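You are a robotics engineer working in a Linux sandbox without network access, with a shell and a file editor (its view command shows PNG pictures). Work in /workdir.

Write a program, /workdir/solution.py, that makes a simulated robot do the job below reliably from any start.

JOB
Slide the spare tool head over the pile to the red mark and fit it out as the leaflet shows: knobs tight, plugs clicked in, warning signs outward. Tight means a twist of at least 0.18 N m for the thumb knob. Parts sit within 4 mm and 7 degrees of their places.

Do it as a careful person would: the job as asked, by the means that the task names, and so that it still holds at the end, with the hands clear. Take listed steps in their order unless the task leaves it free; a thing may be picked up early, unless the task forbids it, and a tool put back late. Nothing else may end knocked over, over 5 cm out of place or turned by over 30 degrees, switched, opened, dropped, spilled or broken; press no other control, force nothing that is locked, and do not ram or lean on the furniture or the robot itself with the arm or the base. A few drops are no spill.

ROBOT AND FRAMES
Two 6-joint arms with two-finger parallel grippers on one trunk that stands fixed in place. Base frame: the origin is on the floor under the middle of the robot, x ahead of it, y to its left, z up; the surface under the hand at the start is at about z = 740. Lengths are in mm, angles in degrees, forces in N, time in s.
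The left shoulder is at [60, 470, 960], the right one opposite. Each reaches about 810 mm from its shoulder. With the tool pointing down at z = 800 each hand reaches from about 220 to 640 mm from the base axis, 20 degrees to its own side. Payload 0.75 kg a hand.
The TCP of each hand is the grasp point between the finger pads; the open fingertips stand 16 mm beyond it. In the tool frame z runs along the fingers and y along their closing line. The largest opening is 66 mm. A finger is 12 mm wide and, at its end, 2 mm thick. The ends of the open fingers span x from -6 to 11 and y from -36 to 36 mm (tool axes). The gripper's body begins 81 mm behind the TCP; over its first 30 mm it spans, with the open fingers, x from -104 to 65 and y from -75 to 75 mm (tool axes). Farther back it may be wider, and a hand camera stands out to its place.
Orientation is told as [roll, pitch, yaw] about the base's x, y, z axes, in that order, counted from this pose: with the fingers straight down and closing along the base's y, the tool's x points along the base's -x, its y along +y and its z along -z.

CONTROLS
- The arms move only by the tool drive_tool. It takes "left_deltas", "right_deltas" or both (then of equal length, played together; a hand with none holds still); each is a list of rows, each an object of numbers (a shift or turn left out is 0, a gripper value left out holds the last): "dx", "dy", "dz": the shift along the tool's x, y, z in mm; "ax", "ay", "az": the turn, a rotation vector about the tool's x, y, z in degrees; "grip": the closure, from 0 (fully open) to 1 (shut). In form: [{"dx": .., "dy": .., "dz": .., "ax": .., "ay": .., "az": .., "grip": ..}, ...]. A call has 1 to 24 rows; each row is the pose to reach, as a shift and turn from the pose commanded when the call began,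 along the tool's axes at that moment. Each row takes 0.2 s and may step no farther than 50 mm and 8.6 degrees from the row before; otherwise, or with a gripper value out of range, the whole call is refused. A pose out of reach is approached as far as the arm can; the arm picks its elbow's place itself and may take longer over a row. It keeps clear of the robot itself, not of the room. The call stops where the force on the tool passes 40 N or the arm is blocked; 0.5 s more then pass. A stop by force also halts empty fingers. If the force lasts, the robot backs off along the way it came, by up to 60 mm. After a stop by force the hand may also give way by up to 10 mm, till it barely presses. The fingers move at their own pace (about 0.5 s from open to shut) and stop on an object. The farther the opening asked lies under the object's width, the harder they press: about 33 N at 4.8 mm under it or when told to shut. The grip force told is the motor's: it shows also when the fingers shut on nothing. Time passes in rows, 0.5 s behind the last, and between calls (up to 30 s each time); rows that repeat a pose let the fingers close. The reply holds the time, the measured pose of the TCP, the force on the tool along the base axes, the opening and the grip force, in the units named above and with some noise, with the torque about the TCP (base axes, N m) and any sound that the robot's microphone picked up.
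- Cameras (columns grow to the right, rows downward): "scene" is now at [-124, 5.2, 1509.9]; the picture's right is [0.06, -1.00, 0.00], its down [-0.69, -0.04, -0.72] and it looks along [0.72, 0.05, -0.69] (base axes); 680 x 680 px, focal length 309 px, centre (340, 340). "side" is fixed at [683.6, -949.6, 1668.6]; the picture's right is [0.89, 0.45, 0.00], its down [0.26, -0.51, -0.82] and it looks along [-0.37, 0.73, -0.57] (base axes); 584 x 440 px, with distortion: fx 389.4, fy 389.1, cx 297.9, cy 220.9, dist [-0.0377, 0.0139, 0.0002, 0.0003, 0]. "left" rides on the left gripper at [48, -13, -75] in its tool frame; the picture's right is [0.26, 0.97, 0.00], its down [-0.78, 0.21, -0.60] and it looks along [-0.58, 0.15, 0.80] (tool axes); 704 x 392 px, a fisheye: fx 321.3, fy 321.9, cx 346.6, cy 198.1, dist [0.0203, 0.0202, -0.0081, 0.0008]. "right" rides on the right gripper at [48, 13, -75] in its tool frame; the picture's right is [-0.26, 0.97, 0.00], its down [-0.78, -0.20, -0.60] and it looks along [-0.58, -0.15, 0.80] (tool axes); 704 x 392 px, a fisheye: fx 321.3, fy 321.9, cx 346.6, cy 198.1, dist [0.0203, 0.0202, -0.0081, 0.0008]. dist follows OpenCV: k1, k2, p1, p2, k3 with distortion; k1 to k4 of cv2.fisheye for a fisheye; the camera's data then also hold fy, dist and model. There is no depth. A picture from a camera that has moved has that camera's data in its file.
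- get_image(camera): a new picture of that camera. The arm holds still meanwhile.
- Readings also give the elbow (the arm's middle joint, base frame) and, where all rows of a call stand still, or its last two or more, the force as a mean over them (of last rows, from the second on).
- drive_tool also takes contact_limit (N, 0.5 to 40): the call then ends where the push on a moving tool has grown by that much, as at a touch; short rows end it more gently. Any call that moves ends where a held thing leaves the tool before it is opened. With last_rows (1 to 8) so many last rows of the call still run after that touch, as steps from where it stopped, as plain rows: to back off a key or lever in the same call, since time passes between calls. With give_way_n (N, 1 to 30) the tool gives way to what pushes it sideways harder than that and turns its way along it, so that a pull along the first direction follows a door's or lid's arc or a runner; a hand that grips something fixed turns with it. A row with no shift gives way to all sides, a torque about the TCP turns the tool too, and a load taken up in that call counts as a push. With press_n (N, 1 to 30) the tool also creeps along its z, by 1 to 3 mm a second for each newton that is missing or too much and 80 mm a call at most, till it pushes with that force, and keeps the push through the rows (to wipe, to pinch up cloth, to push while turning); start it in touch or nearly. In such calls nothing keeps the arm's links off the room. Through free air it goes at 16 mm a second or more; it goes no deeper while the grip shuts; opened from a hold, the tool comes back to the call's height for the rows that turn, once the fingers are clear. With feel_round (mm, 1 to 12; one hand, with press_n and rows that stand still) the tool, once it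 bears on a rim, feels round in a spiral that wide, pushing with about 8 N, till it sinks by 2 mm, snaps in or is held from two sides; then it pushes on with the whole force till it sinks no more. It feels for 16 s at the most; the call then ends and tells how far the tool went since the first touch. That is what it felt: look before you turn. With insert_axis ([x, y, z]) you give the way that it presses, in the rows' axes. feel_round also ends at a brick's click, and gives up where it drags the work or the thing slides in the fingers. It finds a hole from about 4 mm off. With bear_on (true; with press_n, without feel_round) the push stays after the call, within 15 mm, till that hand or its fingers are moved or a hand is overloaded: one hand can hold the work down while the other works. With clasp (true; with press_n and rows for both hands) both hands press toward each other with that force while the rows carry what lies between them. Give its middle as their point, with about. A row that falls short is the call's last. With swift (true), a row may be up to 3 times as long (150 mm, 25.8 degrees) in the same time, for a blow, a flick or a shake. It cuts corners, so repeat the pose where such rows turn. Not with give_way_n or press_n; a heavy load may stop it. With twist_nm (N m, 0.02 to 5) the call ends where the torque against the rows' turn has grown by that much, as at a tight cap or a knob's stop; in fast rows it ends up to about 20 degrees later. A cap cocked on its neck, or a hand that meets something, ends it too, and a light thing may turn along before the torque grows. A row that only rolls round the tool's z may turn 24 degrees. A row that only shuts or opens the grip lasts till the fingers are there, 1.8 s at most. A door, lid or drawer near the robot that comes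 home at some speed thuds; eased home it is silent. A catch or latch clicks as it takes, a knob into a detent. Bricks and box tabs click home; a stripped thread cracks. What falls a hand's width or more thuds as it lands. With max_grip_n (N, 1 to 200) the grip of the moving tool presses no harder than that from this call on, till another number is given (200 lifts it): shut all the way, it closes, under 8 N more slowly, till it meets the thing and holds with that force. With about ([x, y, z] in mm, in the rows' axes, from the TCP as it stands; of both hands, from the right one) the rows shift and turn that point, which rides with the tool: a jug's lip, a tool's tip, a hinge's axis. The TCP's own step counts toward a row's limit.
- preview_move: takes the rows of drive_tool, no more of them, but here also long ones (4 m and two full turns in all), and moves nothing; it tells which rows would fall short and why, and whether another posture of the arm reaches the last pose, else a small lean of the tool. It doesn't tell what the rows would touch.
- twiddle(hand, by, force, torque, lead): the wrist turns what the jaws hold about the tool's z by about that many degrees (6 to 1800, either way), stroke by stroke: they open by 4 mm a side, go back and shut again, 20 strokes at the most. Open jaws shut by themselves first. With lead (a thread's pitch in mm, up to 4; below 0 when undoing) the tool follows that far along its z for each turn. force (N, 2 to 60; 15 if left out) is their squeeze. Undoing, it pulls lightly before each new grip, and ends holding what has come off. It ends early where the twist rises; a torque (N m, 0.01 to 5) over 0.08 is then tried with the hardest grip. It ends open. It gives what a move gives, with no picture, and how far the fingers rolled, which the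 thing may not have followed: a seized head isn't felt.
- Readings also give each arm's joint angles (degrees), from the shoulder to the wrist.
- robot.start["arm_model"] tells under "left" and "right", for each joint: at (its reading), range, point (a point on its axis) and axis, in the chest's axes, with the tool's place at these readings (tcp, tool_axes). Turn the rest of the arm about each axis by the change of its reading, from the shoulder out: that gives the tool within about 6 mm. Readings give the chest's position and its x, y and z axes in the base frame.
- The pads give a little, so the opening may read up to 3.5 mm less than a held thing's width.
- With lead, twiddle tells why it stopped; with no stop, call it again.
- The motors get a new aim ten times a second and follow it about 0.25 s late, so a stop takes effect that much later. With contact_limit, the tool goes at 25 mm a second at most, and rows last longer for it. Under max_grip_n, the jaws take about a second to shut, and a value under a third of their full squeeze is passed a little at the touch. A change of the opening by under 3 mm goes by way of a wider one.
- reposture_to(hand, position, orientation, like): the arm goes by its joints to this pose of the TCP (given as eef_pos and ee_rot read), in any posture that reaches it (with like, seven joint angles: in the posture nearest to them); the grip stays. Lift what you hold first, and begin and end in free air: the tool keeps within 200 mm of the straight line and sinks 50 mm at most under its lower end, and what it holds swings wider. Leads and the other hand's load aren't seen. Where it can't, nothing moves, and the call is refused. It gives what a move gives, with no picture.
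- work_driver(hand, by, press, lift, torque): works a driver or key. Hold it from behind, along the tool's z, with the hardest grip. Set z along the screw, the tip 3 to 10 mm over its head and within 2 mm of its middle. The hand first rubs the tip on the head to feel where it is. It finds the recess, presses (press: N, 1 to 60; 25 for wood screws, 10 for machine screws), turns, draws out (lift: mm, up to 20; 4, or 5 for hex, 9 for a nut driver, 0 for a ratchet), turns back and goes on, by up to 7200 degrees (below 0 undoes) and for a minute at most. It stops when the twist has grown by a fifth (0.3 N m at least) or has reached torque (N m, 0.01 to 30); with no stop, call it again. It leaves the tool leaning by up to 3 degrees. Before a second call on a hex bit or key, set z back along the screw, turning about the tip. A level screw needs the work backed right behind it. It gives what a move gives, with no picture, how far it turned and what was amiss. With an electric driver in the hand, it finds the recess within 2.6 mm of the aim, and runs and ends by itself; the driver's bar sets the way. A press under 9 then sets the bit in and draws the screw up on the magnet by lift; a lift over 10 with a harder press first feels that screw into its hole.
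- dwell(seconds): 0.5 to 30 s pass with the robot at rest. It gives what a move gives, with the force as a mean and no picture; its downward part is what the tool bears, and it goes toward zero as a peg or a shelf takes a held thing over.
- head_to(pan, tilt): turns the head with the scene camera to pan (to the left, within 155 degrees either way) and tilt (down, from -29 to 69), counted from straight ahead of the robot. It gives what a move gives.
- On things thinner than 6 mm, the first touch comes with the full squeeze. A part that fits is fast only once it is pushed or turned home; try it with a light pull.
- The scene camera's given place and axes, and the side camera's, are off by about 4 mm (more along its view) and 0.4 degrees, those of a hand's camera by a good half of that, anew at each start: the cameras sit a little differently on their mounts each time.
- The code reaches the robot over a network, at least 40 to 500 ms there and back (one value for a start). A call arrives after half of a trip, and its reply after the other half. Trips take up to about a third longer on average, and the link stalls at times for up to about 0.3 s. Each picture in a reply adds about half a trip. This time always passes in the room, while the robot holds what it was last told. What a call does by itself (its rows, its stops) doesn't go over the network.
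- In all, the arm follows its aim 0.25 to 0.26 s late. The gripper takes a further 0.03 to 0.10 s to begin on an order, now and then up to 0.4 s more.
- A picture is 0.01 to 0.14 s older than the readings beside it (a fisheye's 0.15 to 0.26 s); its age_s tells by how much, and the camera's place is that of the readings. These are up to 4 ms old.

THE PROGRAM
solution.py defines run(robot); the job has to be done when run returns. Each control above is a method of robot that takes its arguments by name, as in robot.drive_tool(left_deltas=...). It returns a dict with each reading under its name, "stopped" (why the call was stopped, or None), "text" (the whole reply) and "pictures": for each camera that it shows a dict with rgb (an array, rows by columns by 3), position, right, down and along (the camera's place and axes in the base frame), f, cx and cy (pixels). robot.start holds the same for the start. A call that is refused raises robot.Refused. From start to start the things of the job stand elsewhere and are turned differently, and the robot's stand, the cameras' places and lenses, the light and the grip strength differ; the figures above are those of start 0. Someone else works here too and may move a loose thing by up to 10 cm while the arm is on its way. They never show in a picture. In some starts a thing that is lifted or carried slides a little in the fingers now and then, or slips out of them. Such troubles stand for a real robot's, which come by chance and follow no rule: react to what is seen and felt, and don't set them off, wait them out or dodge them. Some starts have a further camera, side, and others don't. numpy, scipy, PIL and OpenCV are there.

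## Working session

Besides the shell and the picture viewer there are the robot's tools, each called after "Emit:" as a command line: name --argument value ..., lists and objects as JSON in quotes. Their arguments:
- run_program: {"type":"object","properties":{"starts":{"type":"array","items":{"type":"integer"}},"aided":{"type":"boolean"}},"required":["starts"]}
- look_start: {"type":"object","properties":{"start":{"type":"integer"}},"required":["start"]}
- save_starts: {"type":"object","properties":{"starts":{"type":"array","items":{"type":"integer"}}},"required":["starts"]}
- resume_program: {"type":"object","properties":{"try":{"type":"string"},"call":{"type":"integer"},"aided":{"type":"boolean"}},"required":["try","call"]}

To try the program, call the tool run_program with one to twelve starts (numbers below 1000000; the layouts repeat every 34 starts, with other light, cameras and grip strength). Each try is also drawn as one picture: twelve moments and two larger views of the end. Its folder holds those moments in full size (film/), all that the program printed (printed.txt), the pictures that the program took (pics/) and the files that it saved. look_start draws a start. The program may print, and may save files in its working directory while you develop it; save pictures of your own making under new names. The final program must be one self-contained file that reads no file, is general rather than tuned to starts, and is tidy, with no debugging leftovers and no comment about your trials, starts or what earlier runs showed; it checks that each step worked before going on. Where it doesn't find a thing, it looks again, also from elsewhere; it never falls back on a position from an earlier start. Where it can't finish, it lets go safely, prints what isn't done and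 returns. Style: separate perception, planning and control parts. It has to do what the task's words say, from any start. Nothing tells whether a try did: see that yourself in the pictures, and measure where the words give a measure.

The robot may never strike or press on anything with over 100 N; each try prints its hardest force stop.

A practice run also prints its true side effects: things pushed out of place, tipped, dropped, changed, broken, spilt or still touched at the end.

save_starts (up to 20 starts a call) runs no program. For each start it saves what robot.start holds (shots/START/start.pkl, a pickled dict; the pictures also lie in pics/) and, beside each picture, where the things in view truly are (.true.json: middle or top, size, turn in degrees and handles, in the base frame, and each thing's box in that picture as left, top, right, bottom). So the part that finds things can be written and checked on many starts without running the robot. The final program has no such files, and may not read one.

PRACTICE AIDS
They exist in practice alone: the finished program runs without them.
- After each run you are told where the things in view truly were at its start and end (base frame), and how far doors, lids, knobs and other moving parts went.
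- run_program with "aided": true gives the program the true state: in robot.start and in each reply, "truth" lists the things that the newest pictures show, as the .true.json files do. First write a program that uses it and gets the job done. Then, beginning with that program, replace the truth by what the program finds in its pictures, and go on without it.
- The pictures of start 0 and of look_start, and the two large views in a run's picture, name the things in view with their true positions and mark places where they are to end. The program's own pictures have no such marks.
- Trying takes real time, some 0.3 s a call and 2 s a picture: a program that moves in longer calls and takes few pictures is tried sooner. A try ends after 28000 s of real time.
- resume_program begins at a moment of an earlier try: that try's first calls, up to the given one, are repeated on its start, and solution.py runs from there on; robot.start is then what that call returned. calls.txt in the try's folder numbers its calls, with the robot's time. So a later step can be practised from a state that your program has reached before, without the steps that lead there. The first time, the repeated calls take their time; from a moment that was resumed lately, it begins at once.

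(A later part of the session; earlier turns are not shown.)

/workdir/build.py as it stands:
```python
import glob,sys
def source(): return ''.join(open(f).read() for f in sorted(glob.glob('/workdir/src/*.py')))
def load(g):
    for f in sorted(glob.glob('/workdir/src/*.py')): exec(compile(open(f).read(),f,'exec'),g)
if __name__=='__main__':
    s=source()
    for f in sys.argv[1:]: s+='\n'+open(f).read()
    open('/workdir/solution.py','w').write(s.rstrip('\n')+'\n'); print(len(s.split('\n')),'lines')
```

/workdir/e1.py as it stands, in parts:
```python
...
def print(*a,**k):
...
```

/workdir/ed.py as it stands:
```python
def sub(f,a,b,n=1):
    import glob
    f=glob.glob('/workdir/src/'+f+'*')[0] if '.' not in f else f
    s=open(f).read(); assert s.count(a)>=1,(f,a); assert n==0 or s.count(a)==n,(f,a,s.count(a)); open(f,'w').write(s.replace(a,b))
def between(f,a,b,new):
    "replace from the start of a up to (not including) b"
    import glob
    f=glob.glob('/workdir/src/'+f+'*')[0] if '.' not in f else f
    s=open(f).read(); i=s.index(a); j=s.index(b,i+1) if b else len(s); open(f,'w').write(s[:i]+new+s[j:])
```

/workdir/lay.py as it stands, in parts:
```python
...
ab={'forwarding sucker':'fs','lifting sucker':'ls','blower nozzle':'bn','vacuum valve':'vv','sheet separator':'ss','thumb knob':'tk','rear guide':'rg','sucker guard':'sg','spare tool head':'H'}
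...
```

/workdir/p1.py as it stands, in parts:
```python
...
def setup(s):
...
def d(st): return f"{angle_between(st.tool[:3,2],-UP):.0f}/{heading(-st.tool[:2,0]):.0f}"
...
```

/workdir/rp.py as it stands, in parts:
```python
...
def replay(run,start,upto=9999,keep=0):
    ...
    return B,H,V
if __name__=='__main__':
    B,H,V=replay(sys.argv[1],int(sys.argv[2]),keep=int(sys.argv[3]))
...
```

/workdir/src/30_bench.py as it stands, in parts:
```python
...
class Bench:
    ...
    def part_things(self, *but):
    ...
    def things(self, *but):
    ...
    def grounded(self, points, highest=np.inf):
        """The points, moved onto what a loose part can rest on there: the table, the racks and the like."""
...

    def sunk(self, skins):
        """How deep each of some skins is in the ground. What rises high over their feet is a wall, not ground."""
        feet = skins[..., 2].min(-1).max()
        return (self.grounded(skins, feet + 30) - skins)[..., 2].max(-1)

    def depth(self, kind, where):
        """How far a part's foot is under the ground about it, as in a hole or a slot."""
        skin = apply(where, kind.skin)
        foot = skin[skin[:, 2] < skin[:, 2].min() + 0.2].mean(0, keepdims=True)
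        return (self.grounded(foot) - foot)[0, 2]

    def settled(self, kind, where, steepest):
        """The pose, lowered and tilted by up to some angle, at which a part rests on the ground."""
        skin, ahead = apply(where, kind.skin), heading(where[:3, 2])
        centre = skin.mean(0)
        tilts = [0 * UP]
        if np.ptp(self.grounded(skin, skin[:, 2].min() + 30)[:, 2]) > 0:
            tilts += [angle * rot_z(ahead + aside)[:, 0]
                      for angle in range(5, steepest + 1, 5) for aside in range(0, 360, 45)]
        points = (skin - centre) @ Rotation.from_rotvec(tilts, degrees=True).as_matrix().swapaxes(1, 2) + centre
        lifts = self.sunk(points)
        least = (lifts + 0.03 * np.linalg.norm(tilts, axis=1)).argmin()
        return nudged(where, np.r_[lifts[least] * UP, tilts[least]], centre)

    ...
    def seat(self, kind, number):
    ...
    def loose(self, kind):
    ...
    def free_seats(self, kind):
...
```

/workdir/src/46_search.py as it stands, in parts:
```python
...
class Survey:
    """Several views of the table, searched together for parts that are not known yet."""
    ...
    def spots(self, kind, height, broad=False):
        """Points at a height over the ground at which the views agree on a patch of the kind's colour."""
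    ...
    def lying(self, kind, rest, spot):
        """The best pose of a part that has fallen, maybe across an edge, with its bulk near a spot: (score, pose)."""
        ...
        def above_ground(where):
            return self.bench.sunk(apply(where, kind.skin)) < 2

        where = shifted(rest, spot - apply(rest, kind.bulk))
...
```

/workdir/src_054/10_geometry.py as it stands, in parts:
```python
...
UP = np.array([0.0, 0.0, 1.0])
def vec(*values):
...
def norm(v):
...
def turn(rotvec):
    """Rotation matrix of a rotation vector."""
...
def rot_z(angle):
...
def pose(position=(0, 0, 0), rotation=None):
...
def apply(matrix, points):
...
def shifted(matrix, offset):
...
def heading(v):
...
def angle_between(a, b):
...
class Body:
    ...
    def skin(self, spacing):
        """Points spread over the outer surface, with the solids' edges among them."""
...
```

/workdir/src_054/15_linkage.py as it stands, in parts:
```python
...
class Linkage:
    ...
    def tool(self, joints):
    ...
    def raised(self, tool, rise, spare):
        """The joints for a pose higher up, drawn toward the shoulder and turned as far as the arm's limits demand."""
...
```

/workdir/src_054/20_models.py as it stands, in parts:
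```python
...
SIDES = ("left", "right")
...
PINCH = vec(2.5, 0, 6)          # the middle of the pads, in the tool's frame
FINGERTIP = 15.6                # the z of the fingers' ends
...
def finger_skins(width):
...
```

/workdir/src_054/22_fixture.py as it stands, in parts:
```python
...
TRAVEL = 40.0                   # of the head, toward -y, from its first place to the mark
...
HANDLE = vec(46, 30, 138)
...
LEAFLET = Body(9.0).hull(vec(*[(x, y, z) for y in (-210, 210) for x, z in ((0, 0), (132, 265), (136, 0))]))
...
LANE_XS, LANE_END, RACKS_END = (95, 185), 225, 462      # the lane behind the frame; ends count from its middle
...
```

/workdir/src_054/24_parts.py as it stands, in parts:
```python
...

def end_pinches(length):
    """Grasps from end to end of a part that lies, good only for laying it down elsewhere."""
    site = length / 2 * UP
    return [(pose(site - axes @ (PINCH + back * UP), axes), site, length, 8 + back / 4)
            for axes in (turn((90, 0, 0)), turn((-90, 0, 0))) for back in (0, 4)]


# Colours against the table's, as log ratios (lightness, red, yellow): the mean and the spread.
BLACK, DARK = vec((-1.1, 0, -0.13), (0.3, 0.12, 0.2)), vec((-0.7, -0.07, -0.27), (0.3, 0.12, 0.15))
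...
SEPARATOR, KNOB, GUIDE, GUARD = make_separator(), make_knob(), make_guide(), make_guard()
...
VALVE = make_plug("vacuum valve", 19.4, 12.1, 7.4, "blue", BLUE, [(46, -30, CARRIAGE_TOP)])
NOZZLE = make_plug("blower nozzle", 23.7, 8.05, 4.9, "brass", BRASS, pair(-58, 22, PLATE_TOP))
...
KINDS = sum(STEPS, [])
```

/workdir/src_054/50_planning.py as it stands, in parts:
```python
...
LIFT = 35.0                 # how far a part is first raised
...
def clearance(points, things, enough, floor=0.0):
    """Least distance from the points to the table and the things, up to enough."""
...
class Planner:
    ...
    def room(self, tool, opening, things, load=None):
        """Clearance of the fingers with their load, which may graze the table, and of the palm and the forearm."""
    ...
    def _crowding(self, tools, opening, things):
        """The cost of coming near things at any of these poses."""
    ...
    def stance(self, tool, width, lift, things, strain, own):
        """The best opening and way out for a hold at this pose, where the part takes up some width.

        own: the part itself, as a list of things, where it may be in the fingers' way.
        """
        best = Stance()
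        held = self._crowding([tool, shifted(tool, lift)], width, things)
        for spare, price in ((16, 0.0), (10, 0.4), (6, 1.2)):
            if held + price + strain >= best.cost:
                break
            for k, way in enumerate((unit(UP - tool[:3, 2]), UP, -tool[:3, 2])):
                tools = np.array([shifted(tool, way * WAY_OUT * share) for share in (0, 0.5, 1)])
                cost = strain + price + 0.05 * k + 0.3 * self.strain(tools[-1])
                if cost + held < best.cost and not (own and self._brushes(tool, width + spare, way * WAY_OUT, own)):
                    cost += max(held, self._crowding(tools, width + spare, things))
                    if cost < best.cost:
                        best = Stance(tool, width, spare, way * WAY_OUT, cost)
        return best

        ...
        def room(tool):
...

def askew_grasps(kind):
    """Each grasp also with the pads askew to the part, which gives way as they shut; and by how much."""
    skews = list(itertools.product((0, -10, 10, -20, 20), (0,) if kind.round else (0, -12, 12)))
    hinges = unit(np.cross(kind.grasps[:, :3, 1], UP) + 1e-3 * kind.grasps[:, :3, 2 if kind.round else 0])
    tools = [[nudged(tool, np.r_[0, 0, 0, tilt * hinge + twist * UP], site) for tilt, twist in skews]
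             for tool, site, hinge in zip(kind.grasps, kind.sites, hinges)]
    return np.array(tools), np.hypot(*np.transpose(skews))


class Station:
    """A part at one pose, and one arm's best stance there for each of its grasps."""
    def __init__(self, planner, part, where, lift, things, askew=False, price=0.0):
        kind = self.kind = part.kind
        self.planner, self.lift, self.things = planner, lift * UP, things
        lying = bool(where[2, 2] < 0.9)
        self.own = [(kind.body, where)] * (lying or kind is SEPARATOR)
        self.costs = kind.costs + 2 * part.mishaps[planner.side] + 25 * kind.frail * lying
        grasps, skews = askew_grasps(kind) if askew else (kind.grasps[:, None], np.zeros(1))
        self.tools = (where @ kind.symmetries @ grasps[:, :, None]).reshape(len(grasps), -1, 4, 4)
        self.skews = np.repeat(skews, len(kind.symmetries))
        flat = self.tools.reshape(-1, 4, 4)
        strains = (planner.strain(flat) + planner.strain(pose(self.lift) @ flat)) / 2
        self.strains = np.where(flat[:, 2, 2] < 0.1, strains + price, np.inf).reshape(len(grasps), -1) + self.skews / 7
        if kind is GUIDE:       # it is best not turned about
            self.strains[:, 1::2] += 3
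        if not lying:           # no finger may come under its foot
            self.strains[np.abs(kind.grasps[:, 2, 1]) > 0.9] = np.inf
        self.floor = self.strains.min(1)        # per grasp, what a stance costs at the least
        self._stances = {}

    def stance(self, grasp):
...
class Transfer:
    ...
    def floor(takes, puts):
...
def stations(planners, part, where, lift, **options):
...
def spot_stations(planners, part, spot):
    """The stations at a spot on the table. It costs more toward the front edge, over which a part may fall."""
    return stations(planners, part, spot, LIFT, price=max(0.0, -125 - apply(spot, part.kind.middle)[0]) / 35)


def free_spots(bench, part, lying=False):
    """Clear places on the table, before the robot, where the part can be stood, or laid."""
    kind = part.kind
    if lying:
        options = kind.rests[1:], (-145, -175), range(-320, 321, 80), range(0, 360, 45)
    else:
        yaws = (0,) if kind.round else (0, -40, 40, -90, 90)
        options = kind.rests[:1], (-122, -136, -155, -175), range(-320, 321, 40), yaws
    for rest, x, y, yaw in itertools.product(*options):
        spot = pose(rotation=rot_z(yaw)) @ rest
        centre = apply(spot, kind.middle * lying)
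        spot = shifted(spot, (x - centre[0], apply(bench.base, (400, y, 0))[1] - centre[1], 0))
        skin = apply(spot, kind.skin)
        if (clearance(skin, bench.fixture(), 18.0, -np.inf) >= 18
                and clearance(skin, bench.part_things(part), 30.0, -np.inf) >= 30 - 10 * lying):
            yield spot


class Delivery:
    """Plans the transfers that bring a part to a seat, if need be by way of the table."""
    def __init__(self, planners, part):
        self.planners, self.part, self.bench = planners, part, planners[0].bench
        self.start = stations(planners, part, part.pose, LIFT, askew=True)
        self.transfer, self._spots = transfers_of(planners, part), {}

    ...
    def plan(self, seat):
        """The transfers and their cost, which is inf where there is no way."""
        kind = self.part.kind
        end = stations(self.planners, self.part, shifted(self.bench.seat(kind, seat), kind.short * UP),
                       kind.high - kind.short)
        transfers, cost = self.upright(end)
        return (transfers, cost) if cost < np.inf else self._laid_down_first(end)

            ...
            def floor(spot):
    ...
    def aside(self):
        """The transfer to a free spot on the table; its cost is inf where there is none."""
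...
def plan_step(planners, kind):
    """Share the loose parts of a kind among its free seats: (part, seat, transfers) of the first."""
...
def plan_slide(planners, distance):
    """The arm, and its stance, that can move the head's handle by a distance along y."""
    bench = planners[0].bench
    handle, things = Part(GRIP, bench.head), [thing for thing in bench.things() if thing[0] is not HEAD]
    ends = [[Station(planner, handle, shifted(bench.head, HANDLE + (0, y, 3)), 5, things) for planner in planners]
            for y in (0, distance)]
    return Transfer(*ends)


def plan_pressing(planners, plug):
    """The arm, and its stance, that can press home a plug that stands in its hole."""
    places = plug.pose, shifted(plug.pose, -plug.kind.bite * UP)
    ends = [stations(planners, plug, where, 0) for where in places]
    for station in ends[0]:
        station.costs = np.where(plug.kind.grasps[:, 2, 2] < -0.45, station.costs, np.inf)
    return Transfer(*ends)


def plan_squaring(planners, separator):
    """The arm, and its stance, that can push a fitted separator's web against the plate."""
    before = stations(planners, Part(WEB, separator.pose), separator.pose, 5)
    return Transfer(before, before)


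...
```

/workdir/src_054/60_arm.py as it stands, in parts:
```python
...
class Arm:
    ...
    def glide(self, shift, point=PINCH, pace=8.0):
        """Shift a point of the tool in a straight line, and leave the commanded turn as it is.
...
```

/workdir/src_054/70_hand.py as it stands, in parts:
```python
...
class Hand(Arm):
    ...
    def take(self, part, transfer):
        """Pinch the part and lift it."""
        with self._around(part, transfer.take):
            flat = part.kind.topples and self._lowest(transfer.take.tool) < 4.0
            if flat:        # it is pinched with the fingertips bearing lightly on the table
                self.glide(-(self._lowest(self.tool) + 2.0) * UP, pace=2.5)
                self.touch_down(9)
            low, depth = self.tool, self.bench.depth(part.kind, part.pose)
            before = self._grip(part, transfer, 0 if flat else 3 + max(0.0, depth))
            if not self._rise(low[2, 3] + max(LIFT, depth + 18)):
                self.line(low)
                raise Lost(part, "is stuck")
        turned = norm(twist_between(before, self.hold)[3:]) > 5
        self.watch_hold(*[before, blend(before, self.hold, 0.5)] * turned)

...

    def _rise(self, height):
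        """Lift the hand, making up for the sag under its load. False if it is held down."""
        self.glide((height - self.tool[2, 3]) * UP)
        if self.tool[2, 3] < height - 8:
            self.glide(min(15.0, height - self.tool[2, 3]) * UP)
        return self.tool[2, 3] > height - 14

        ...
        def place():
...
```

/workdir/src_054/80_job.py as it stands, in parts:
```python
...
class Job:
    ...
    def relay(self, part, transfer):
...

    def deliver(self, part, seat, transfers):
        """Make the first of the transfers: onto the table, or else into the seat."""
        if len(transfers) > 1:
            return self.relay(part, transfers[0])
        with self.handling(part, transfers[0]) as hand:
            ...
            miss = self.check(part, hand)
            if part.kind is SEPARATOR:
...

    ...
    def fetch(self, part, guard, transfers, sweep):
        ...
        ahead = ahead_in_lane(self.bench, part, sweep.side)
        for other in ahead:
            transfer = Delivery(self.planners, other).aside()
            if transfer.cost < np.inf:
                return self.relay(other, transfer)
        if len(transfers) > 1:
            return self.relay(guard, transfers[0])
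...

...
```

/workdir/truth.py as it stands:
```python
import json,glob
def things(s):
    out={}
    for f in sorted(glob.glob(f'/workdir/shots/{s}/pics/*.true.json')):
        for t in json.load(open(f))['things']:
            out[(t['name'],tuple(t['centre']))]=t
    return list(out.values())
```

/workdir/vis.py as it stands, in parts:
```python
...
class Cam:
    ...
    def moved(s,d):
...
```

```bash
cd /workdir && python - <<'E'
from ed import *
between('30','    def sunk(','    def depth(','')
sub('30','''        centre = skin.mean(0)
        tilts = [0 * UP]
        if np.ptp(self.grounded(skin, skin[:, 2].min() + 30)[:, 2]) > 0:''','''        centre, highest = skin.mean(0), skin[:, 2].min() + 30       # what rises higher is a wall to it
        tilts = [0 * UP]
        if np.ptp(self.grounded(skin, highest)[:, 2]) > 0:''')
sub('30','''        lifts = self.sunk(points)
''','''        lifts = (self.grounded(points, highest) - points)[..., 2].max(1)
''')
sub('46','''            return self.bench.sunk(apply(where, kind.skin)) < 2
''','''            return self.bench.settled(kind, where, 0)[2, 3] < where[2, 3] + 2
''')
E
sed -n 45,80p src/30_bench*; cat > r33.py <<'E'
from rp import *
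from p1 import setup,d
def state(s,upto):
    B,P,org=setup(s); B.head=pose((0,-40,0)); B.leaflet=LEAFLET,pose((195,-100,0),rot_z(-3))
    for k in KINDS[:upto]:
        for n,p in enumerate(B.loose(k)): p.seat=n; p.pose=B.seat(k,n)
    return B,P
def lie(kind,mid,yaw,flat=False):
    w=pose(rotation=rot_z(yaw))@(pose(rotation=turn((0,90,0))) if flat else kind.rests[1]); m=apply(w,kind.middle)
    return shifted(w,(mid[0]-m[0],mid[1]-m[1],mid[2]-m[2] if flat else 0))
def tell(P,k):
    t=time.time(); r=plan_step(P,k)
    if not r: print('no plan',round(time.time()-t)); return
    p,n,ts=r; print(n,[(t.side,t.grasp,round(t.cost,1),d(t.take),d(t.put),'room',np.round(P[SIDES.index(t.side)].room(t.take.tool,t.take.opening,P[0].bench.things(p)),1),t.take.opening-t.take.width,apply(t.place,k.middle).round()) for t in ts],round(time.time()-t))
    return r
if __name__=='__main__':
    B,P=state(32,4); B.loose(VALVE)[0].pose=lie(VALVE,(-90.7,85,21.9),10,True); tell(P,VALVE)
    B0,H,V=replay('054_start33',33,keep=700); B0.head=pose((0,-40,0))
    B,P=state(33,5); a,b=sorted(B.loose(NOZZLE),key=lambda p:-p.pose[0,3]); a.seat=1; a.pose=B.seat(NOZZLE,1); b.pose=pose((-97,67,0))
    for nums in ([712,714],[745,747,749]):
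        S=Survey(B,[b],[V[n] for n in nums]); rest=NOZZLE.rests[1]
        sp=S.spots(NOZZLE,8)[:3]; sc,w=S.lying(NOZZLE,rest,sp[0]); print(sp,sc,w[:3,2],apply(w,NOZZLE.middle))
        b.pose=w
        for i in range(3):
            r=tell(P,NOZZLE)
            if r: b.mishaps[r[2][0].side][r[2][0].grasp]+=1
        b.mishaps['left'][:]=0
E
python r33.py
```

```text
        return self.fixture() + self.part_things(*but)

    def grounded(self, points, highest=np.inf):
        """The points, moved onto what a loose part can rest on there: the table, the racks and the like."""
        points = points * (1, 1, 0)
        for body, where in self.fixture():
            for corners in body.hull_corners[:2]:
                low, high = apply(where, [corners.min(0), corners.max(0)])
                over = ((points > low) & (points < high))[..., :2].all(-1)
                points[over & (points[..., 2] < high[2]) & (high[2] < highest), 2] = high[2]
        return points

    def depth(self, kind, where):
        """How far a part's foot is under the ground about it, as in a hole or a slot."""
        skin = apply(where, kind.skin)
        foot = skin[skin[:, 2] < skin[:, 2].min() + 0.2].mean(0, keepdims=True)
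        return (self.grounded(foot) - foot)[0, 2]

    def settled(self, kind, where, steepest):
        """The pose, lowered and tilted by up to some angle, at which a part rests on the ground."""
        skin, ahead = apply(where, kind.skin), heading(where[:3, 2])
        centre, highest = skin.mean(0), skin[:, 2].min() + 30       # what rises higher is a wall to it
        tilts = [0 * UP]
        if np.ptp(self.grounded(skin, highest)[:, 2]) > 0:
            tilts += [angle * rot_z(ahead + aside)[:, 0]
                      for angle in range(5, steepest + 1, 5) for aside in range(0, 360, 45)]
        points = (skin - centre) @ Rotation.from_rotvec(tilts, degrees=True).as_matrix().swapaxes(1, 2) + centre
        lifts = (self.grounded(points, highest) - points)[..., 2].max(1)
        least = (lifts + 0.03 * np.linalg.norm(tilts, axis=1)).argmin()
        return nudged(where, np.r_[lifts[least] * UP, tilts[least]], centre)

    def ground(self, spacing):
        x, y = np.meshgrid(np.arange(*TABLE_XS, spacing), np.arange(*TABLE_YS, spacing), indexing="ij")
        return self.grounded(np.stack([x, y, 0.0 * x], -1))

    def move_head(self, distance):
0 [('left', 38, np.float64(15.2), '25/-6', '21/-101', 'room', array([ 2.7, 18.1]), np.float64(10.0), array([-145.,  110.,   12.])), ('right', 32, np.float64(6.3), '41/-91', '50/10', 'room', array([ 5.3, 12.4]), np.float64(16.000000000000004), array([ 46., -70., 114.]))] 24
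[[-108.    98.     8. ]
 [ -60.   -10.   108. ]
 [  76.  -282.    23.5]] 0.4002962386001504 [-0.13  0.99  0.03] [-99.68  91.11   7.24]
no plan 19
no plan 17
no plan 17
[[-104.    82.     8. ]
 [ -56.   -34.   108. ]
 [ -84.    34.    17.8]] 0.5330702121646292 [0.23 0.97 0.05] [-103.37   76.81    7.59]
no plan 17
no plan 17
no plan 17
```

```bash
cd /workdir && cat src/20_models* | sed -n 25,61p; cat > r34.py <<'E'
from r33 import *
def probe(B,P,p):
    st=Delivery(P,p).start; out=[]
    for s in st:
        for g in np.argsort(s.costs+s.floor):
            if out and s.costs[g]+s.floor[g]>min(out)[0]: break
            c=s.stance(g)
            if c.cost<np.inf: out.append((s.costs[g]+c.cost,s.planner.side,int(g),d(c),np.round(s.planner.room(c.tool,c.opening,s.things),1).tolist()))
    return min(out) if out else None
if __name__=='__main__':
  for s in map(int,sys.argv[1:]):
    B,P=state(s,4)
    for k in (NOZZLE,VALVE):
        p=B.loose(k)[0]
        for q in B.parts:
            if q is not p and q.seat is None and q.kind in(NOZZLE,VALVE): q.pose=pose((250,400,0))
        for y in (-200,-150,-126,-100,-40,20,46,77,91,140):
            r=[]
            for yaw in (90,-90):
                p.pose=lie(k,(-100,y,0),yaw); p.pose=shifted(p.pose,(-90.3-apply(p.pose,k.skin)[:,0].max(),0,0)); r.append(probe(B,P,p))
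            print(s,k.name[:3],y,*[x and (round(float(x[0]),1),*x[1:]) for x in r],flush=True)
E
(timeout 280 python r34.py 33 > a.txt 2>&1 & timeout 280 python r34.py 32 > b.txt 2>&1; wait); cat a.txt b.txt
```

```text
                      for y in (1.7 - 0.103 * z, 26.2)]))
    finger.box((-21, 19), (8, 26.2), (-82, -60), edges=False)
    finger.lines([(19, 5.8, -39.7), (7.7, 0.3, 15.6), (-2, 0.2, 15.0), (-25.5, 6.7, -48.5)])
    finger.lines([(7.5, 1.1, 15.8), (19.2, 24.3, -40)])
    return finger


def make_palm():
    """The left gripper's body with its two cameras; the right one is its mirror image."""
    palm = Body(10.0)
    palm.hull(vec(*[(x, side * y, z) for x, y in ((21, 75), (-27, 75), (-37, 20))
                    for side in (1, -1) for z in (-101, -80)]))
    palm.hull(vec(*[(x, y, z) for x, z in ((20, -100), (42, -79), (55, -69), (65, -83), (52, -94))
                    for y in (-25, -4)]))
    palm.hull(vec(*[(x, y, z) for x, z in ((-30, -112), (-64, -117), (-103, -101), (-112, -123),
                                           (-70, -143), (-30, -130)) for y in (-22, 22)]))
    palm.box((-32, 20), (-22, 22), (-150, -101)).box((-26, 26), (-27, 27), (-215, -150))
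    return palm


FINGER, PALM = make_finger(), make_palm()
FINGER_SKIN = FINGER.skin(6.0)
PALM_SKINS = {"left": PALM.skin(11.0)}
PALM_SKINS["right"] = PALM_SKINS["left"] * (1, -1, 1)


def fingers_at(tool, width):
    """Both fingers as (body, pose); the second one is the mirror image of the first."""
    return [(FINGER, tool @ pose((0, side * width / 2, 0), np.diag([1, side, 1]))) for side in (1, -1)]


def hand_at(side, tool, width):
    return fingers_at(tool, width) + [(PALM, tool @ pose(rotation=np.diag([1, outward(side), 1])))]


def finger_skins(width):
    return np.vstack([apply(where, FINGER_SKIN) for _, where in fingers_at(np.eye(4), width)])
33 blo -200 (11.8, 'right', 85, '22/-8', [1.8, 20.0]) (13.0, 'right', 87, '18/-8', [0.8, 12.8])
33 blo -150 None None
33 blo -126 (12.0, 'left', 85, '22/-8', [1.8, 12.6]) (14.0, 'left', 85, '28/-177', [0.5, 14.7])
33 blo -100 None None
33 blo -40 (11.7, 'left', 85, '22/-8', [1.8, 20.0]) (12.7, 'left', 87, '18/-8', [0.8, 13.1])
33 blo 20 None None
33 blo 46 (12.2, 'left', 85, '22/-8', [1.8, 12.6]) (14.1, 'left', 87, '18/-8', [0.8, 7.9])
33 blo 77 None None
33 blo 91 (13.5, 'left', 85, '32/-8', [1.3, 20.0]) None
33 blo 140 (11.2, 'left', 85, '12/-8', [2.4, 18.4]) (12.6, 'left', 87, '8/-8', [1.2, 10.1])
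33 vac -200 (8.5, 'right', 36, '22/82', [2.2, 20.0]) (8.2, 'right', 31, '46/-62', [1.8, 16.8])
33 vac -150 (14.6, 'right', 85, '22/14', [1.9, 15.7]) (8.6, 'right', 32, '40/-75', [1.8, 20.0])
33 vac -126 (9.7, 'left', 85, '22/-8', [5.8, 17.1]) (10.3, 'left', 87, '18/-8', [5.0, 13.1])
32 blo -200 (11.8, 'right', 85, '22/-8', [1.8, 20.0]) (12.9, 'right', 87, '18/-8', [0.8, 12.8])
32 blo -150 None None
32 blo -126 (12.1, 'right', 85, '22/-8', [1.8, 12.6]) (14.1, 'right', 87, '18/-8', [0.8, 8.1])
32 blo -100 None None
32 blo -40 (11.8, 'right', 85, '22/-8', [1.8, 20.0]) (12.8, 'right', 87, '18/-8', [0.8, 13.1])
32 blo 20 None None
32 blo 46 (12.0, 'left', 85, '22/-8', [1.8, 12.6]) (14.0, 'left', 87, '18/-8', [0.8, 7.9])
32 blo 77 None None
32 blo 91 (12.2, 'left', 85, '32/-8', [1.3, 20.0]) None
32 blo 140 (11.2, 'left', 85, '12/-8', [2.4, 18.4]) (12.5, 'left', 87, '18/-8', [0.8, 20.0])
32 vac -200 (8.6, 'right', 36, '22/82', [2.2, 20.0]) (7.2, 'right', 32, '40/-75', [1.8, 20.0])
32 vac -150 (14.6, 'right', 85, '22/14', [1.9, 15.7]) (7.3, 'right', 32, '40/-75', [1.8, 20.0])
32 vac -126 (9.8, 'right', 85, '22/-8', [5.8, 17.2]) (10.3, 'right', 87, '18/-8', [5.0, 13.3])
32 vac -100 (8.0, 'right', 35, '24/78', [2.1, 12.7]) (13.7, 'right', 87, '28/-19', [1.1, 20.0])
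32 vac -40 (8.1, 'right', 35, '24/78', [2.1, 12.7]) (10.1, 'right', 87, '18/-8', [5.0, 17.8])
32 vac 20 (14.8, 'right', 85, '22/14', [1.9, 15.5]) (9.3, 'right', 35, '20/-95', [2.3, 12.9])
32 vac 46 (9.6, 'left', 85, '22/-8', [5.8, 17.1]) (10.2, 'left', 87, '18/-8', [5.0, 13.1])
32 vac 77 (7.6, 'left', 33, '37/70', [1.8, 19.6]) (12.1, 'left', 87, '38/-8', [3.8, 20.0])
```

```bash
cd /workdir && python - <<'E'
from ed import *
between('24','def end_pinches','# Colours against','''def end_pinches(length):
    """Grasps from end to end of a part that lies, good only for laying it down elsewhere."""
    site = length / 2 * UP
    return [(pose(site - axes @ (PINCH + (aside, 0, back)), axes), site, length, 8 + (back + abs(aside)) / 4)
            for axes in (turn((90, 0, 0)), turn((-90, 0, 0))) for back in (0, 4) for aside in (0, -2.5, 2.5)]


''')
sub('50','''def askew_grasps(kind):''','''def way_up(part):
    """How a part is first raised. One that lies along the fixture's front is drawn out from under what overhangs."""
    x, y, z = part.middle
    tucked_in = not part.upright and -120 < x < -65 and abs(y + TRAVEL / 2) < LANE_END and z < 40
    return vec(-30 * tucked_in, 0, LIFT)


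def way_in(bench, kind, seat):
    """A part on its way into a seat, as things."""
    return [(kind.body, shifted(bench.seat(kind, seat), way))
            for way in (kind.high * UP + kind.lead_in, kind.entry * UP, 0 * UP)]


def in_the_way(bench, part, seat):
    """The loose parts that a part might touch as it goes into a seat."""
    room = way_in(bench, part.kind, seat)
    return [other for other in bench.parts if other.seat is None and other is not part
            and clearance(apply(other.pose, other.kind.skin), room, 10.0, -np.inf) < 6]


def askew_grasps(kind):''')
sub('50','self.planner, self.lift, self.things = planner, lift * UP, things','self.planner, self.lift, self.things = planner, lift, things')
sub('50','return stations(planners, part, spot, LIFT, price','return stations(planners, part, spot, LIFT * UP, price')
sub('50','stations(planners, part, part.pose, LIFT, askew=True)','stations(planners, part, part.pose, way_up(part), askew=True)')
sub('50','''                       kind.high - kind.short)''','''                       (kind.high - kind.short) * UP)''')
sub('50','''    ends = [[Station(planner, handle, shifted(bench.head, HANDLE + (0, y, 3)), 5, things) for planner in planners]
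            for y in (0, distance)]''','''    ends = [[Station(planner, handle, shifted(bench.head, HANDLE + (0, y, 3)), 5 * UP, things) for planner in planners]
            for y in (0, distance)]''')
sub('50','stations(planners, plug, where, 0)','stations(planners, plug, where, 0 * UP)')
sub('50','separator.pose), separator.pose, 5)','separator.pose), separator.pose, 5 * UP)')
sub('50','''    kind = part.kind
    if lying:
''','''    kind = part.kind
    fixture = sum((way_in(bench, SEPARATOR, seat) for seat in bench.free_seats(SEPARATOR)), bench.fixture())
    if lying:
''')
sub('50','if (clearance(skin, bench.fixture(), 18.0, -np.inf) >= 18','if (clearance(skin, fixture, 18.0, -np.inf) >= 18')
sub('50','held = self._crowding([tool, shifted(tool, lift)], width, things)','held = self._crowding([shifted(tool, lift * share) for share in (0, 1, 0.5)[:2 + bool(lift[0])]], width, things)')
sub('70','''            low, depth = self.tool, self.bench.depth(part.kind, part.pose)
''','''            low, depth, lift = self.tool, self.bench.depth(part.kind, part.pose), way_up(part)
''')
sub('70','if not self._rise(low[2, 3] + max(LIFT, depth + 18)):','if not self._rise(low[2, 3] + max(LIFT, depth + 18), lift - LIFT * UP):')
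sub('70','''    def _rise(self, height):''','''    def _rise(self, height, aside):''')
sub('70','''        self.glide((height - self.tool[2, 3]) * UP)
        if self.tool''','''        self.glide((height - self.tool[2, 3]) * UP + aside)
        if self.tool''')
sub('80','''    def deliver(self, part, seat, transfers):
        """Make the first of the transfers: onto the table, or else into the seat."""
''','''    def clear_away(self, parts):
        """Move one of some parts to a free spot on the table. False if none can be moved."""
        for part in parts:
            transfer = Delivery(self.planners, part).aside()
            if transfer.cost < np.inf:
                self.relay(part, transfer)
                return True
        return False

    def deliver(self, part, seat, transfers):
        """Clear the way, or make the first of the transfers: onto the table, or else into the seat."""
        if self.clear_away(in_the_way(self.bench, part, seat)):
            return
''')
sub('80','''        for other in ahead:
            transfer = Delivery(self.planners, other).aside()
            if transfer.cost < np.inf:
                return self.relay(other, transfer)
''','''        if self.clear_away(ahead):
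            return
''')
E
grep -n "Station(\|stations(\|way_in\|_rise" src/*; cat src/52*
```

```text
src/50_planning.py:159:def way_in(bench, kind, seat):
src/50_planning.py:167:    room = way_in(bench, part.kind, seat)
src/50_planning.py:329:def stations(planners, part, where, lift, **options):
src/50_planning.py:331:    return [Station(planner, part, where, lift, things, **options) for planner in planners]
src/50_planning.py:334:def spot_stations(planners, part, spot):
src/50_planning.py:336:    return stations(planners, part, spot, LIFT * UP, price=max(0.0, -125 - apply(spot, part.kind.middle)[0]) / 35)
src/50_planning.py:342:    fixture = sum((way_in(bench, SEPARATOR, seat) for seat in bench.free_seats(SEPARATOR)), bench.fixture())
src/50_planning.py:363:        self.start = stations(planners, part, part.pose, way_up(part), askew=True)
src/50_planning.py:368:            self._spots[lying] = [spot_stations(self.planners, self.part, spot)
src/50_planning.py:375:        end = stations(self.planners, self.part, shifted(self.bench.seat(kind, seat), kind.short * UP),
src/50_planning.py:428:                best = min(best, transfer(held, spot_stations(planners, part, spot)), key=lambda option: option.cost)
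src/50_planning.py:454:    ends = [[Station(planner, handle, shifted(bench.head, HANDLE + (0, y, 3)), 5 * UP, things) for planner in planners]
src/50_planning.py:462:    ends = [stations(planners, plug, where, 0 * UP) for where in places]
src/50_planning.py:470:    before = stations(planners, Part(WEB, separator.pose), separator.pose, 5 * UP)
src/52_sweeping.py:78:                way_in, _, self.floor[grasp] = self.path(inverse(GUARD.grasps[grasp]))
src/52_sweeping.py:79:                self._stances[grasp] = Stance(way_in[0], cost=self.floor[grasp])
src/70_hand.py:151:            if not self._rise(low[2, 3] + max(LIFT, depth + 18), lift - LIFT * UP):
src/70_hand.py:208:    def _rise(self, height, aside):
src/70_hand.py:428:            way_in, way_out, cost = plan.path(self.hold)
src/70_hand.py:431:            self.go(way_in[0])
src/70_hand.py:433:        self.travel(way_in, pace=12)


# =============================================================================
# Planning: sweeping a part out from behind the frame, where no finger gets at it
# =============================================================================

def along_lane(points, side):
    """How far out the points are toward one side's end of the lane."""
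    return (points[..., 1] + TRAVEL / 2) * outward(side)


def in_lane(part):
    """Whether a part is behind the frame or the racks."""
    return LANE_XS[0] < part.middle[0] < LANE_XS[1] + 10 and abs(along_lane(part.middle, "left")) < RACKS_END


def sweep_end(part, side):
    """How far out a sweep is to bring a part: past the racks, or at first, if it is tall, just past the frame."""
    tall = part.kind is SEPARATOR and along_lane(part.middle, side) < LANE_END - 35
    return LANE_END + 15 if tall else RACKS_END + 30


def ahead_in_lane(bench, part, side):
    """The other parts that a sweep to this side would meet."""
    return [other for other in bench.parts if other is not part and in_lane(other)
            and along_lane(part.middle, side) - 60 < along_lane(other.middle, side) < sweep_end(part, side) + 60]


class Relief:
    """The height of the table and of some things on it, with a margin about them."""

    CELL, CORNER, SHAPE = 2.0, vec(-150, -560), (240, 550)

    def __init__(self, things, margin):
        cells = np.indices(self.SHAPE).reshape(2, -1).T * self.CELL + self.CORNER
        eye, heights = 1e6 * UP, np.full(len(cells), margin)
        rays = np.c_[cells, 0 * heights] - eye
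        for body, where in things:
            entries = body.entries(apply(inverse(where), eye), rays @ where[:3, :3], margin)
            heights = np.maximum(heights, eye[2] * (1 - entries.min(0)))
        self.heights = cv2.dilate(heights.reshape(self.SHAPE), np.ones((1, 7)))

    def lifts(self, points):
        """How far each set of points has to rise to be clear."""
        cells = np.rint((points[..., :2] - self.CORNER) / self.CELL).astype(int).clip(0, np.array(self.SHAPE) - 1)
        return (self.heights[cells[..., 0], cells[..., 1]] - points[..., 2]).max(-1)


class Sweep:
    """One arm's ways to draw the guard, hanging from its fingers, along the lane and past a part.

    It serves as a station for the guard, whose stance is where the hand comes to the lane's end.
    """

    STEP, OVER = 16.0, 85.0         # between the poses; the guard's height on its way in and out
    LOW = 10.0                      # the guard may pass over a fallen part if it is higher than this
    BEST_X = 132.0                  # where a part is most easily taken, once it is past the frame

    def __init__(self, planner, part, guard, margin):
        bench, self.planner, self.side = planner.bench, planner, planner.side
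        things = bench.things(guard, part, *ahead_in_lane(bench, part, self.side))
        self.relief = Relief(things + [bench.leaflet], margin)
        skin = apply(part.pose, part.kind.skin)
        self.marks = np.arange(along_lane(skin, self.side).min() - 8, sweep_end(part, self.side) - 8, self.STEP)
        self.height = skin[:, 2].max()
        self.x = skin[skin[:, 2] > self.height - 3, 0].mean()
        ahead, sense = heading(part.middle - planner.calibration.shoulder), outward(self.side)
        self.tools = np.array([pose(rotation=leaning(ahead + sense * aside, lean) @ rot_z(sense * roll))
                               for aside in range(-30, 61, 10) for lean in range(20, 66, 5)
                               for roll in range(-50, 21, 10)])
        self.floor = np.where(np.abs(GUARD.sites[:, 1]) > 40, 0.0, np.inf)
        self._stances = {}

    def stance(self, grasp):
        if grasp not in self._stances:
            self._stances[grasp] = Stance()
            if self.floor[grasp] < np.inf:
                way_in, _, self.floor[grasp] = self.path(inverse(GUARD.grasps[grasp]))
                self._stances[grasp] = Stance(way_in[0], cost=self.floor[grasp])
        return self._stances[grasp]

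    def path(self, hold):
        """The hand's poses with this hold, in over the part and out low behind it, and their cost."""
        sense, turned = outward(self.side), self.tools[:, :3, :3].swapaxes(1, 2)
        plate, faces = apply(hold, GUARD.body.points) @ turned, turned[:, 1] * sense
        edge = apply(hold, [(0, -45 * np.sign(inverse(hold)[1, 3]), z) for z in (0, GUARD.height)]) @ turned
        points = np.concatenate([plate, np.vstack([finger_skins(4), PALM_SKINS[self.side]]) @ turned], 1)
        bottoms = plate[..., 2].min(1)
        fronts = np.where(plate[..., 2] < bottoms[:, None] + self.height - 10, plate[..., 1] * sense, -np.inf).max(1)
        slants = 4 * np.abs(faces[:, 2]) + np.ptp(edge[..., 2], axis=1) / 10
        slopes = (np.diff(edge[..., 2]) / np.diff(edge[..., 0]))[:, 0]

        def placed(mark, aside, chosen, coarseness):
            """The poses, low and raised, of some turns of the hand at a mark, and their costs."""
            lows = self.tools[chosen]
            lows[:, 0, 3] = x + aside - edge[chosen, :, 0].mean(1)
            lows[:, 1, 3] = (mark - fronts[chosen]) * sense - TRAVEL / 2
            lows[:, 2, 3] = self.relief.lifts(points[chosen, ::coarseness] + lows[:, None, :3, 3])
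            highs = lows.copy()
            highs[:, 2, 3] = np.maximum(lows[:, 2, 3], self.OVER - bottoms[chosen])
            strains = self.planner.strain(lows) + self.planner.strain(highs)
            heights = lows[:, 2, 3] + edge[chosen, :, 2].mean(1) - aside * slopes[chosen]      # at the part
            heights += 2 * (heights - self.LOW).clip(0) * (mark > self.marks[0])
            steering = 14 * np.abs(faces[chosen, 0] - np.clip((self.BEST_X - x) / 50, -0.45, 0))
            return lows, highs, heights / 3 + abs(aside) / 8 + slants[chosen] + steering + strains / 4

        steps, changes, x = [], np.zeros(len(turned)), self.x
        for mark in self.marks:
            options = []
            for aside in (-12, -6, 0, 6, 12, 18):
                chosen = np.argsort(placed(mark, aside, np.arange(len(turned)), 9)[2] + changes)[:30]
                options += zip(*placed(mark, aside, chosen, 1), changes[chosen])
            step = min(options, key=lambda option: option[2] + option[3])
            if step[2] == np.inf and mark > LANE_END + 45 and len(steps) > 3:
                break
            steps.append(step)
            x += self.STEP * steps[-1][0][0, 1] * sense     # the part goes the way that the guard faces
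            changes = 5 * Rotation.from_matrix(turned @ steps[-1][0][:3, :3]).magnitude()
        lows, highs, costs, _ = zip(*steps)
        return highs[::-1], [*lows, lows[-2], highs[-2]], max(costs) + len(steps) / 10


def plan_sweep(planners, part, earlier):
    """For a part in the lane: the guard, the transfers that bring it there, and the sweep. Or None.

    The more sweeps were made earlier, the closer this one keeps to the table and the frame.
    """
    guards = planners[0].bench.loose(GUARD)
    if guards and in_lane(part) and part is not guards[0]:
        sweeps = [Sweep(planner, part, guards[0], max(1.0, 3.5 - earlier)) for planner in planners]
        transfers, cost = Delivery(planners, guards[0]).upright(sweeps)
        if cost < np.inf:
            return guards[0], transfers, sweeps[SIDES.index(transfers[-1].side)]
    return None
```

```bash
cd /workdir && sed -i 's/way_in(bench/passage(bench/g' src/50* && python - <<'E'
from ed import *
sub('50','held = self._crowding([shifted(tool, lift * share) for share in (0, 1, 0.5)[:2 + bool(lift[0])]], width, things)','held = self._crowding(np.linspace(tool, shifted(tool, lift), 2 + int(norm(lift) / 40)), width, things)')
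E
cat > r35.py <<'E'
from p1 import *
for s in range(34):
    B,P,org=setup(s); B.head=pose((0,-40,0)); out=[]
    for n in range(2):
        room=passage(B,SEPARATOR,n)
        for p in B.parts:
            c=clearance(apply(p.pose,p.kind.skin),room,20.,-np.inf)
            if c<15:
                t=Delivery(P,p).aside() if c<6 else None
                out.append(f"{n}:{ab[p.kind.name]} {c:.1f}"+(f" -> {t.cost:.1f} {t.side} {d(t.take)} {t.place[:2,3].round()}" if t and t.cost<np.inf else ' NO' if t else ''))
    if out: print(s,out)
E
(timeout 200 python r34.py 33 > a.txt 2>&1 & python r35.py; wait); cat a.txt
```

```text
3 ['0:tk 10.2']
7 ['1:bn 9.0']
26 ['1:bn 14.0']
27 ['1:ls 13.0']
29 ['1:fs 1.5 -> 0.1 left 20/-54 [-122.  -60.]']
31 ['1:ls 11.6']
32 ['1:ls 8.0']
33 ['1:bn 1.1 -> 0.6 left 20/-13 [-122. -160.]']
33 blo -200 (11.8, 'right', 87, '22/-8', [1.8, 20.0]) (12.6, 'right', 94, '18/-8', [1.3, 15.1])
33 blo -150 None None
33 blo -126 (12.0, 'left', 87, '22/-8', [1.8, 12.6]) (14.0, 'left', 94, '18/-8', [1.3, 8.0])
33 blo -100 (12.5, 'left', 87, '32/-8', [1.3, 20.0]) None
33 blo -40 (11.7, 'left', 87, '22/-8', [1.8, 20.0]) (12.5, 'left', 94, '18/-8', [1.3, 15.5])
33 blo 20 None None
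33 blo 46 (12.3, 'left', 87, '22/-8', [1.8, 12.6]) (14.1, 'left', 94, '18/-8', [1.3, 8.0])
```

```bash
cd /workdir && cat > r36.py <<'E'
from r34 import *
B,P=state(33,4); k=NOZZLE; p=B.loose(k)[0]; B.loose(k)[1].pose=pose((250,400,0))
print(PINCH,FINGERTIP)
for yaw in (90,-90):
  p.pose=lie(k,(-100,20,0),yaw); p.pose=shifted(p.pose,(-90.3-apply(p.pose,k.skin)[:,0].max(),0,0))
  s=Delivery(P,p).start[0]; print(s.lift, p.pose[:3,3])
  for g in range(84,96):
    out=[]
    for i in range(36):
        T=s.tools[g,i]
        if s.strains[g,i]<np.inf and 15<angle_between(T[:3,2],-UP)<65 and T[0,2]>0:
            sk=apply(T,finger_skins(52))
            out.append(f"{angle_between(T[:3,2],-UP):.0f}/{heading(-T[:2,0]):.0f}: fl {sk[:,2].min()+1:.1f} fx {clearance(sk,B.fixture(),12,-np.inf):.1f} sep {clearance(sk,B.part_things(p),12,-np.inf):.1f} palm {s.planner.room(T,52,s.things)[1]:.0f}")
    if out: print(g,' | '.join(out))
E
python r36.py
```

```text
[2.5 0.  6. ] 15.6
[-30.   0.  35.] [-103.09   -3.01    7.98]
84 42/-8: fl -1.6 fx -1.2 sep -2.4 palm 20 | 32/-8: fl -1.9 fx -0.2 sep -2.3 palm 20 | 22/-8: fl -1.9 fx 1.1 sep -2.5 palm 9
85 42/-8: fl -3.3 fx 0.7 sep -1.0 palm 20 | 32/-8: fl -3.3 fx 1.9 sep -1.6 palm 20 | 22/-8: fl -2.8 fx 2.9 sep -3.4 palm 8
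86 42/-8: fl 0.0 fx -3.0 sep -2.0 palm 20 | 32/-8: fl -0.6 fx -2.3 sep -3.6 palm 20 | 22/-8: fl -0.9 fx -1.2 sep -2.5 palm 9
87 42/-8: fl 1.3 fx 1.5 sep -0.6 palm 20 | 32/-8: fl 1.5 fx 1.9 sep -2.3 palm 20 | 22/-8: fl 1.8 fx 2.6 sep -3.4 palm 13
88 42/-8: fl -0.3 fx 3.3 sep 1.0 palm 20 | 32/-8: fl 0.1 fx 4.0 sep -0.8 palm 20 | 22/-8: fl 0.9 fx 4.8 sep -2.7 palm 12
89 42/-8: fl 3.0 fx -0.3 sep -1.8 palm 20 | 32/-8: fl 2.8 fx -0.2 sep -2.3 palm 20 | 22/-8: fl 2.8 fx 0.3 sep -3.4 palm 13
90 42/172: fl 0.4 fx -3.3 sep 0.7 palm 17 | 32/172: fl -0.2 fx -2.6 sep -0.8 palm 18 | 22/172: fl -0.6 fx -1.0 sep -2.1 palm 1
91 42/172: fl 2.1 fx -3.8 sep -1.2 palm 19 | 32/172: fl 1.1 fx -3.9 sep -2.1 palm 16 | 22/172: fl 0.4 fx -3.1 sep -1.8 palm 2
92 42/172: fl -1.3 fx -1.5 sep 3.1 palm 15 | 32/172: fl -1.6 fx -0.5 sep -0.1 palm 20 | 22/172: fl -1.5 fx 0.8 sep -1.3 palm 3
93 42/172: fl 3.3 fx -0.7 sep 1.9 palm 15 | 32/172: fl 3.1 fx -0.4 sep -0.8 palm 20 | 22/172: fl 3.1 fx 0.0 sep -1.6 palm 2
94 42/172: fl 5.0 fx -1.0 sep 0.1 palm 16 | 32/172: fl 4.5 fx -2.5 sep -0.5 palm 18 | 22/172: fl 4.1 fx -2.3 sep -2.2 palm -0
95 42/172: fl 1.7 fx 1.2 sep 4.2 palm 13 | 32/172: fl 1.8 fx 1.6 sep 0.2 palm 19 | 22/172: fl 2.2 fx 2.3 sep -1.4 palm 4
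[-30.   0.  35.] [-95.03  43.01   7.98]
84 18/172: fl -0.6 fx -2.4 sep -2.5 palm -1 | 28/172: fl -0.4 fx -2.8 sep -1.1 palm 9 | 38/172: fl 0.1 fx -3.6 sep -0.4 palm 20 | 48/172: fl 0.8 fx -4.4 sep 1.8 palm 3
85 18/172: fl 0.1 fx -4.0 sep -2.6 palm -1 | 28/172: fl 0.7 fx -3.1 sep -2.1 palm 6 | 38/172: fl 1.6 fx -4.7 sep -1.9 palm 20 | 48/172: fl 2.7 fx -3.9 sep -0.2 palm 5
86 18/172: fl -1.4 fx -0.1 sep -2.9 palm -1 | 28/172: fl -1.6 fx -0.7 sep -0.1 palm 10 | 38/172: fl -1.5 fx -2.0 sep 1.1 palm 19 | 48/172: fl -1.0 fx -3.5 sep 4.2 palm 1
87 18/172: fl 3.2 fx -1.5 sep -2.2 palm -1 | 28/172: fl 3.1 fx -2.1 sep -1.0 palm 10 | 38/172: fl 3.2 fx -2.4 sep -0.7 palm 18 | 48/172: fl 3.5 fx -1.7 sep 2.9 palm 4
88 18/172: fl 3.9 fx -3.9 sep -2.0 palm -1 | 28/172: fl 4.3 fx -3.2 sep -2.5 palm 8 | 38/172: fl 4.8 fx -2.7 sep -0.2 palm 20 | 48/172: fl 5.4 fx -1.3 sep 0.8 palm 6
89 18/172: fl 2.4 fx 0.8 sep -1.5 palm -0 | 28/172: fl 1.9 fx 0.1 sep -1.7 palm 12 | 38/172: fl 1.7 fx -0.4 sep 1.3 palm 16 | 48/172: fl 1.7 fx -0.8 sep 5.3 palm 2
90 18/-8: fl -1.8 fx 0.1 sep -3.4 palm 4 | 28/-8: fl -1.9 fx -1.0 sep -2.4 palm 14 | 38/-8: fl -1.8 fx -2.2 sep -2.2 palm 20 | 48/-8: fl -1.3 fx -3.4 sep -2.1 palm 10
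91 18/-8: fl -2.5 fx 2.0 sep -3.0 palm 4 | 28/-8: fl -3.1 fx 0.8 sep -2.8 palm 14 | 38/-8: fl -3.3 fx -0.6 sep -1.4 palm 20 | 48/-8: fl -3.2 fx -1.8 sep -0.2 palm 9
92 18/-8: fl -1.0 fx -1.4 sep -2.7 palm 5 | 28/-8: fl -0.8 fx -2.1 sep -3.1 palm 14 | 38/-8: fl -0.3 fx -3.7 sep -2.1 palm 20 | 48/-8: fl 0.5 fx -4.3 sep -1.1 palm 12
93 18/-8: fl 2.1 fx 1.1 sep -2.9 palm 8 | 28/-8: fl 1.6 fx 0.4 sep -3.5 palm 18 | 38/-8: fl 1.4 fx -0.1 sep -1.0 palm 20 | 48/-8: fl 1.4 fx -0.5 sep 0.2 palm 8
94 18/-8: fl 1.3 fx 3.4 sep -2.8 palm 7 | 28/-8: fl 0.4 fx 2.6 sep -2.5 palm 18 | 38/-8: fl -0.2 fx 1.8 sep -0.6 palm 20 | 48/-8: fl -0.5 fx 1.2 sep 2.1 palm 6
95 18/-8: fl 2.8 fx -1.3 sep -3.6 palm 9 | 28/-8: fl 2.8 fx -1.8 sep -2.7 palm 18 | 38/-8: fl 2.9 fx -2.1 sep -2.1 palm 20 | 48/-8: fl 3.2 fx -1.6 sep -1.3 palm 10
```

```bash
cd /workdir; cat tw.py | head -30; (timeout 560 python p5.py $(seq 0 2 33) > a.txt 2>&1 & timeout 560 python p5.py $(seq 1 2 33) > b.txt 2>&1; wait); cat a.txt b.txt | sort -n
```

```text
"truth -> parts in the fixture frame"
def truth_parts(T,org,g):
    pose,rot_z,rot_y,Part,np=g['pose'],g['rot_z'],g['rot_y'],g['Part'],g['np']; out=[]
    K={k.name:k for k in g['KINDS']}
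    for t in T:
        if t['name'] not in K: continue
        k=K[t['name']]; c=np.array(t['centre'])-org; R=rot_z(t['yaw']+90)
        if t.get('tilt',0)>45: R=rot_z(t['yaw']-90)@rot_y(90)
        mid=np.array([-17. if k is g['SEPARATOR'] else 0,0,{'thumb knob':14,'vacuum valve':21,'blower nozzle':23,'sucker guard':24,'sheet separator':34.3}.get(k.name,37)])
        P=pose(c-R@mid,R)
        if abs(P[2,3])<1.5 and t.get('tilt',0)<45: P[2,3]=0
        out.append(Part(k,P))
    return out
0 [490. 120.] 60s ss1:FAIL rg1:r1+l1@-122
1 [540. -30.] 23s fs0:l1+r0@-122 rg1:r2+l2@-122
2 [490.  20.] 40s fs0:l7+r0@-122 rg1:r1+l1@-122
3 [490. 120.] 23s ss1:r4+l2@-122 rg1:r1+l1@-122
4 [540. -30.] 26s fs0:FAIL vv0:l1+r2@-122 rg1:r2+l2@-122
5 [490.  70.] 26s rg1:r1+l1@-122
6 [440.  20.] 26s rg1:r1+l1@-122
7 [540.  20.] 52s ss1:FAIL rg1:r2+l1@-122
8 [ 490. -180.] 38s ls0:l0+r0@-122 ls1:l1+r1@-122 fs0:l0+r0@-122
9 [490.  20.] 17s rg1:r1+l1@-122
10 [490.  20.] 21s rg1:r1+l1@-122
11 [590.  70.] 33s tk1:r1+l1@-122 fs0:l0+r2@-122 bn1:FAIL rg1:r2+l3@-122
12 [590.  70.] 26s fs0:FAIL rg1:r2+l3@-122
13 [490. -30.] 21s rg1:r2+l1@-122
14 [490. 120.] 57s rg1:r1+l1@-122
15 [490. -80.] 24s ls0:l0+r0@-122
16 [490. -30.] 36s fs0:l1+r0@-122 rg1:r2+l1@-122
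17 [490.  20.] 24s rg1:r1+l1@-122
18 [490.  20.] 23s rg1:r1+l1@-122
19 [490. -80.] 26s fs0:l0+r1@-122
20 [490.  20.] 23s rg1:r1+l1@-122
21 [490. -30.] 22s fs0:l0+r1@-122 rg1:r2+l1@-122
22 [440.  70.] 25s rg1:r1+l1@-122
23 [490. -80.] 25s ls0:l1+r0@-122 vv0:l0+r2@-122
24 [490. -80.] 31s ls0:l0+r1@-122 vv0:l1+r2@-122
25 [490. -30.] 29s fs0:l1+r0@-122 rg1:r2+l1@-122
26 [490.  20.] 23s rg1:r1+l1@-122
27 [490.  20.] 21s rg1:r1+l1@-122
29 [490.  20.] 23s rg1:r1+l1@-122
31 [490. 120.] 20s rg1:r1+l1@-122
```

```bash
cd /workdir && python build.py && awk 'length>120' solution.py; (python mock.py 33 > a.txt 2>&1 & python mock.py 29 > b.txt 2>&1; wait); cut -c1-150 a.txt; cut -c1-150 b.txt | head -8; tail -2 b.txt
```

```text
3195 lines
The head stands at the mark and is fitted out.
The head stands at the mark and is fitted out.
The head stands at the mark and is fitted out.
```

```bash
cd /workdir && cp -r src src_055 && cp solution.py solution_055.py
```

```text
(no output)
```

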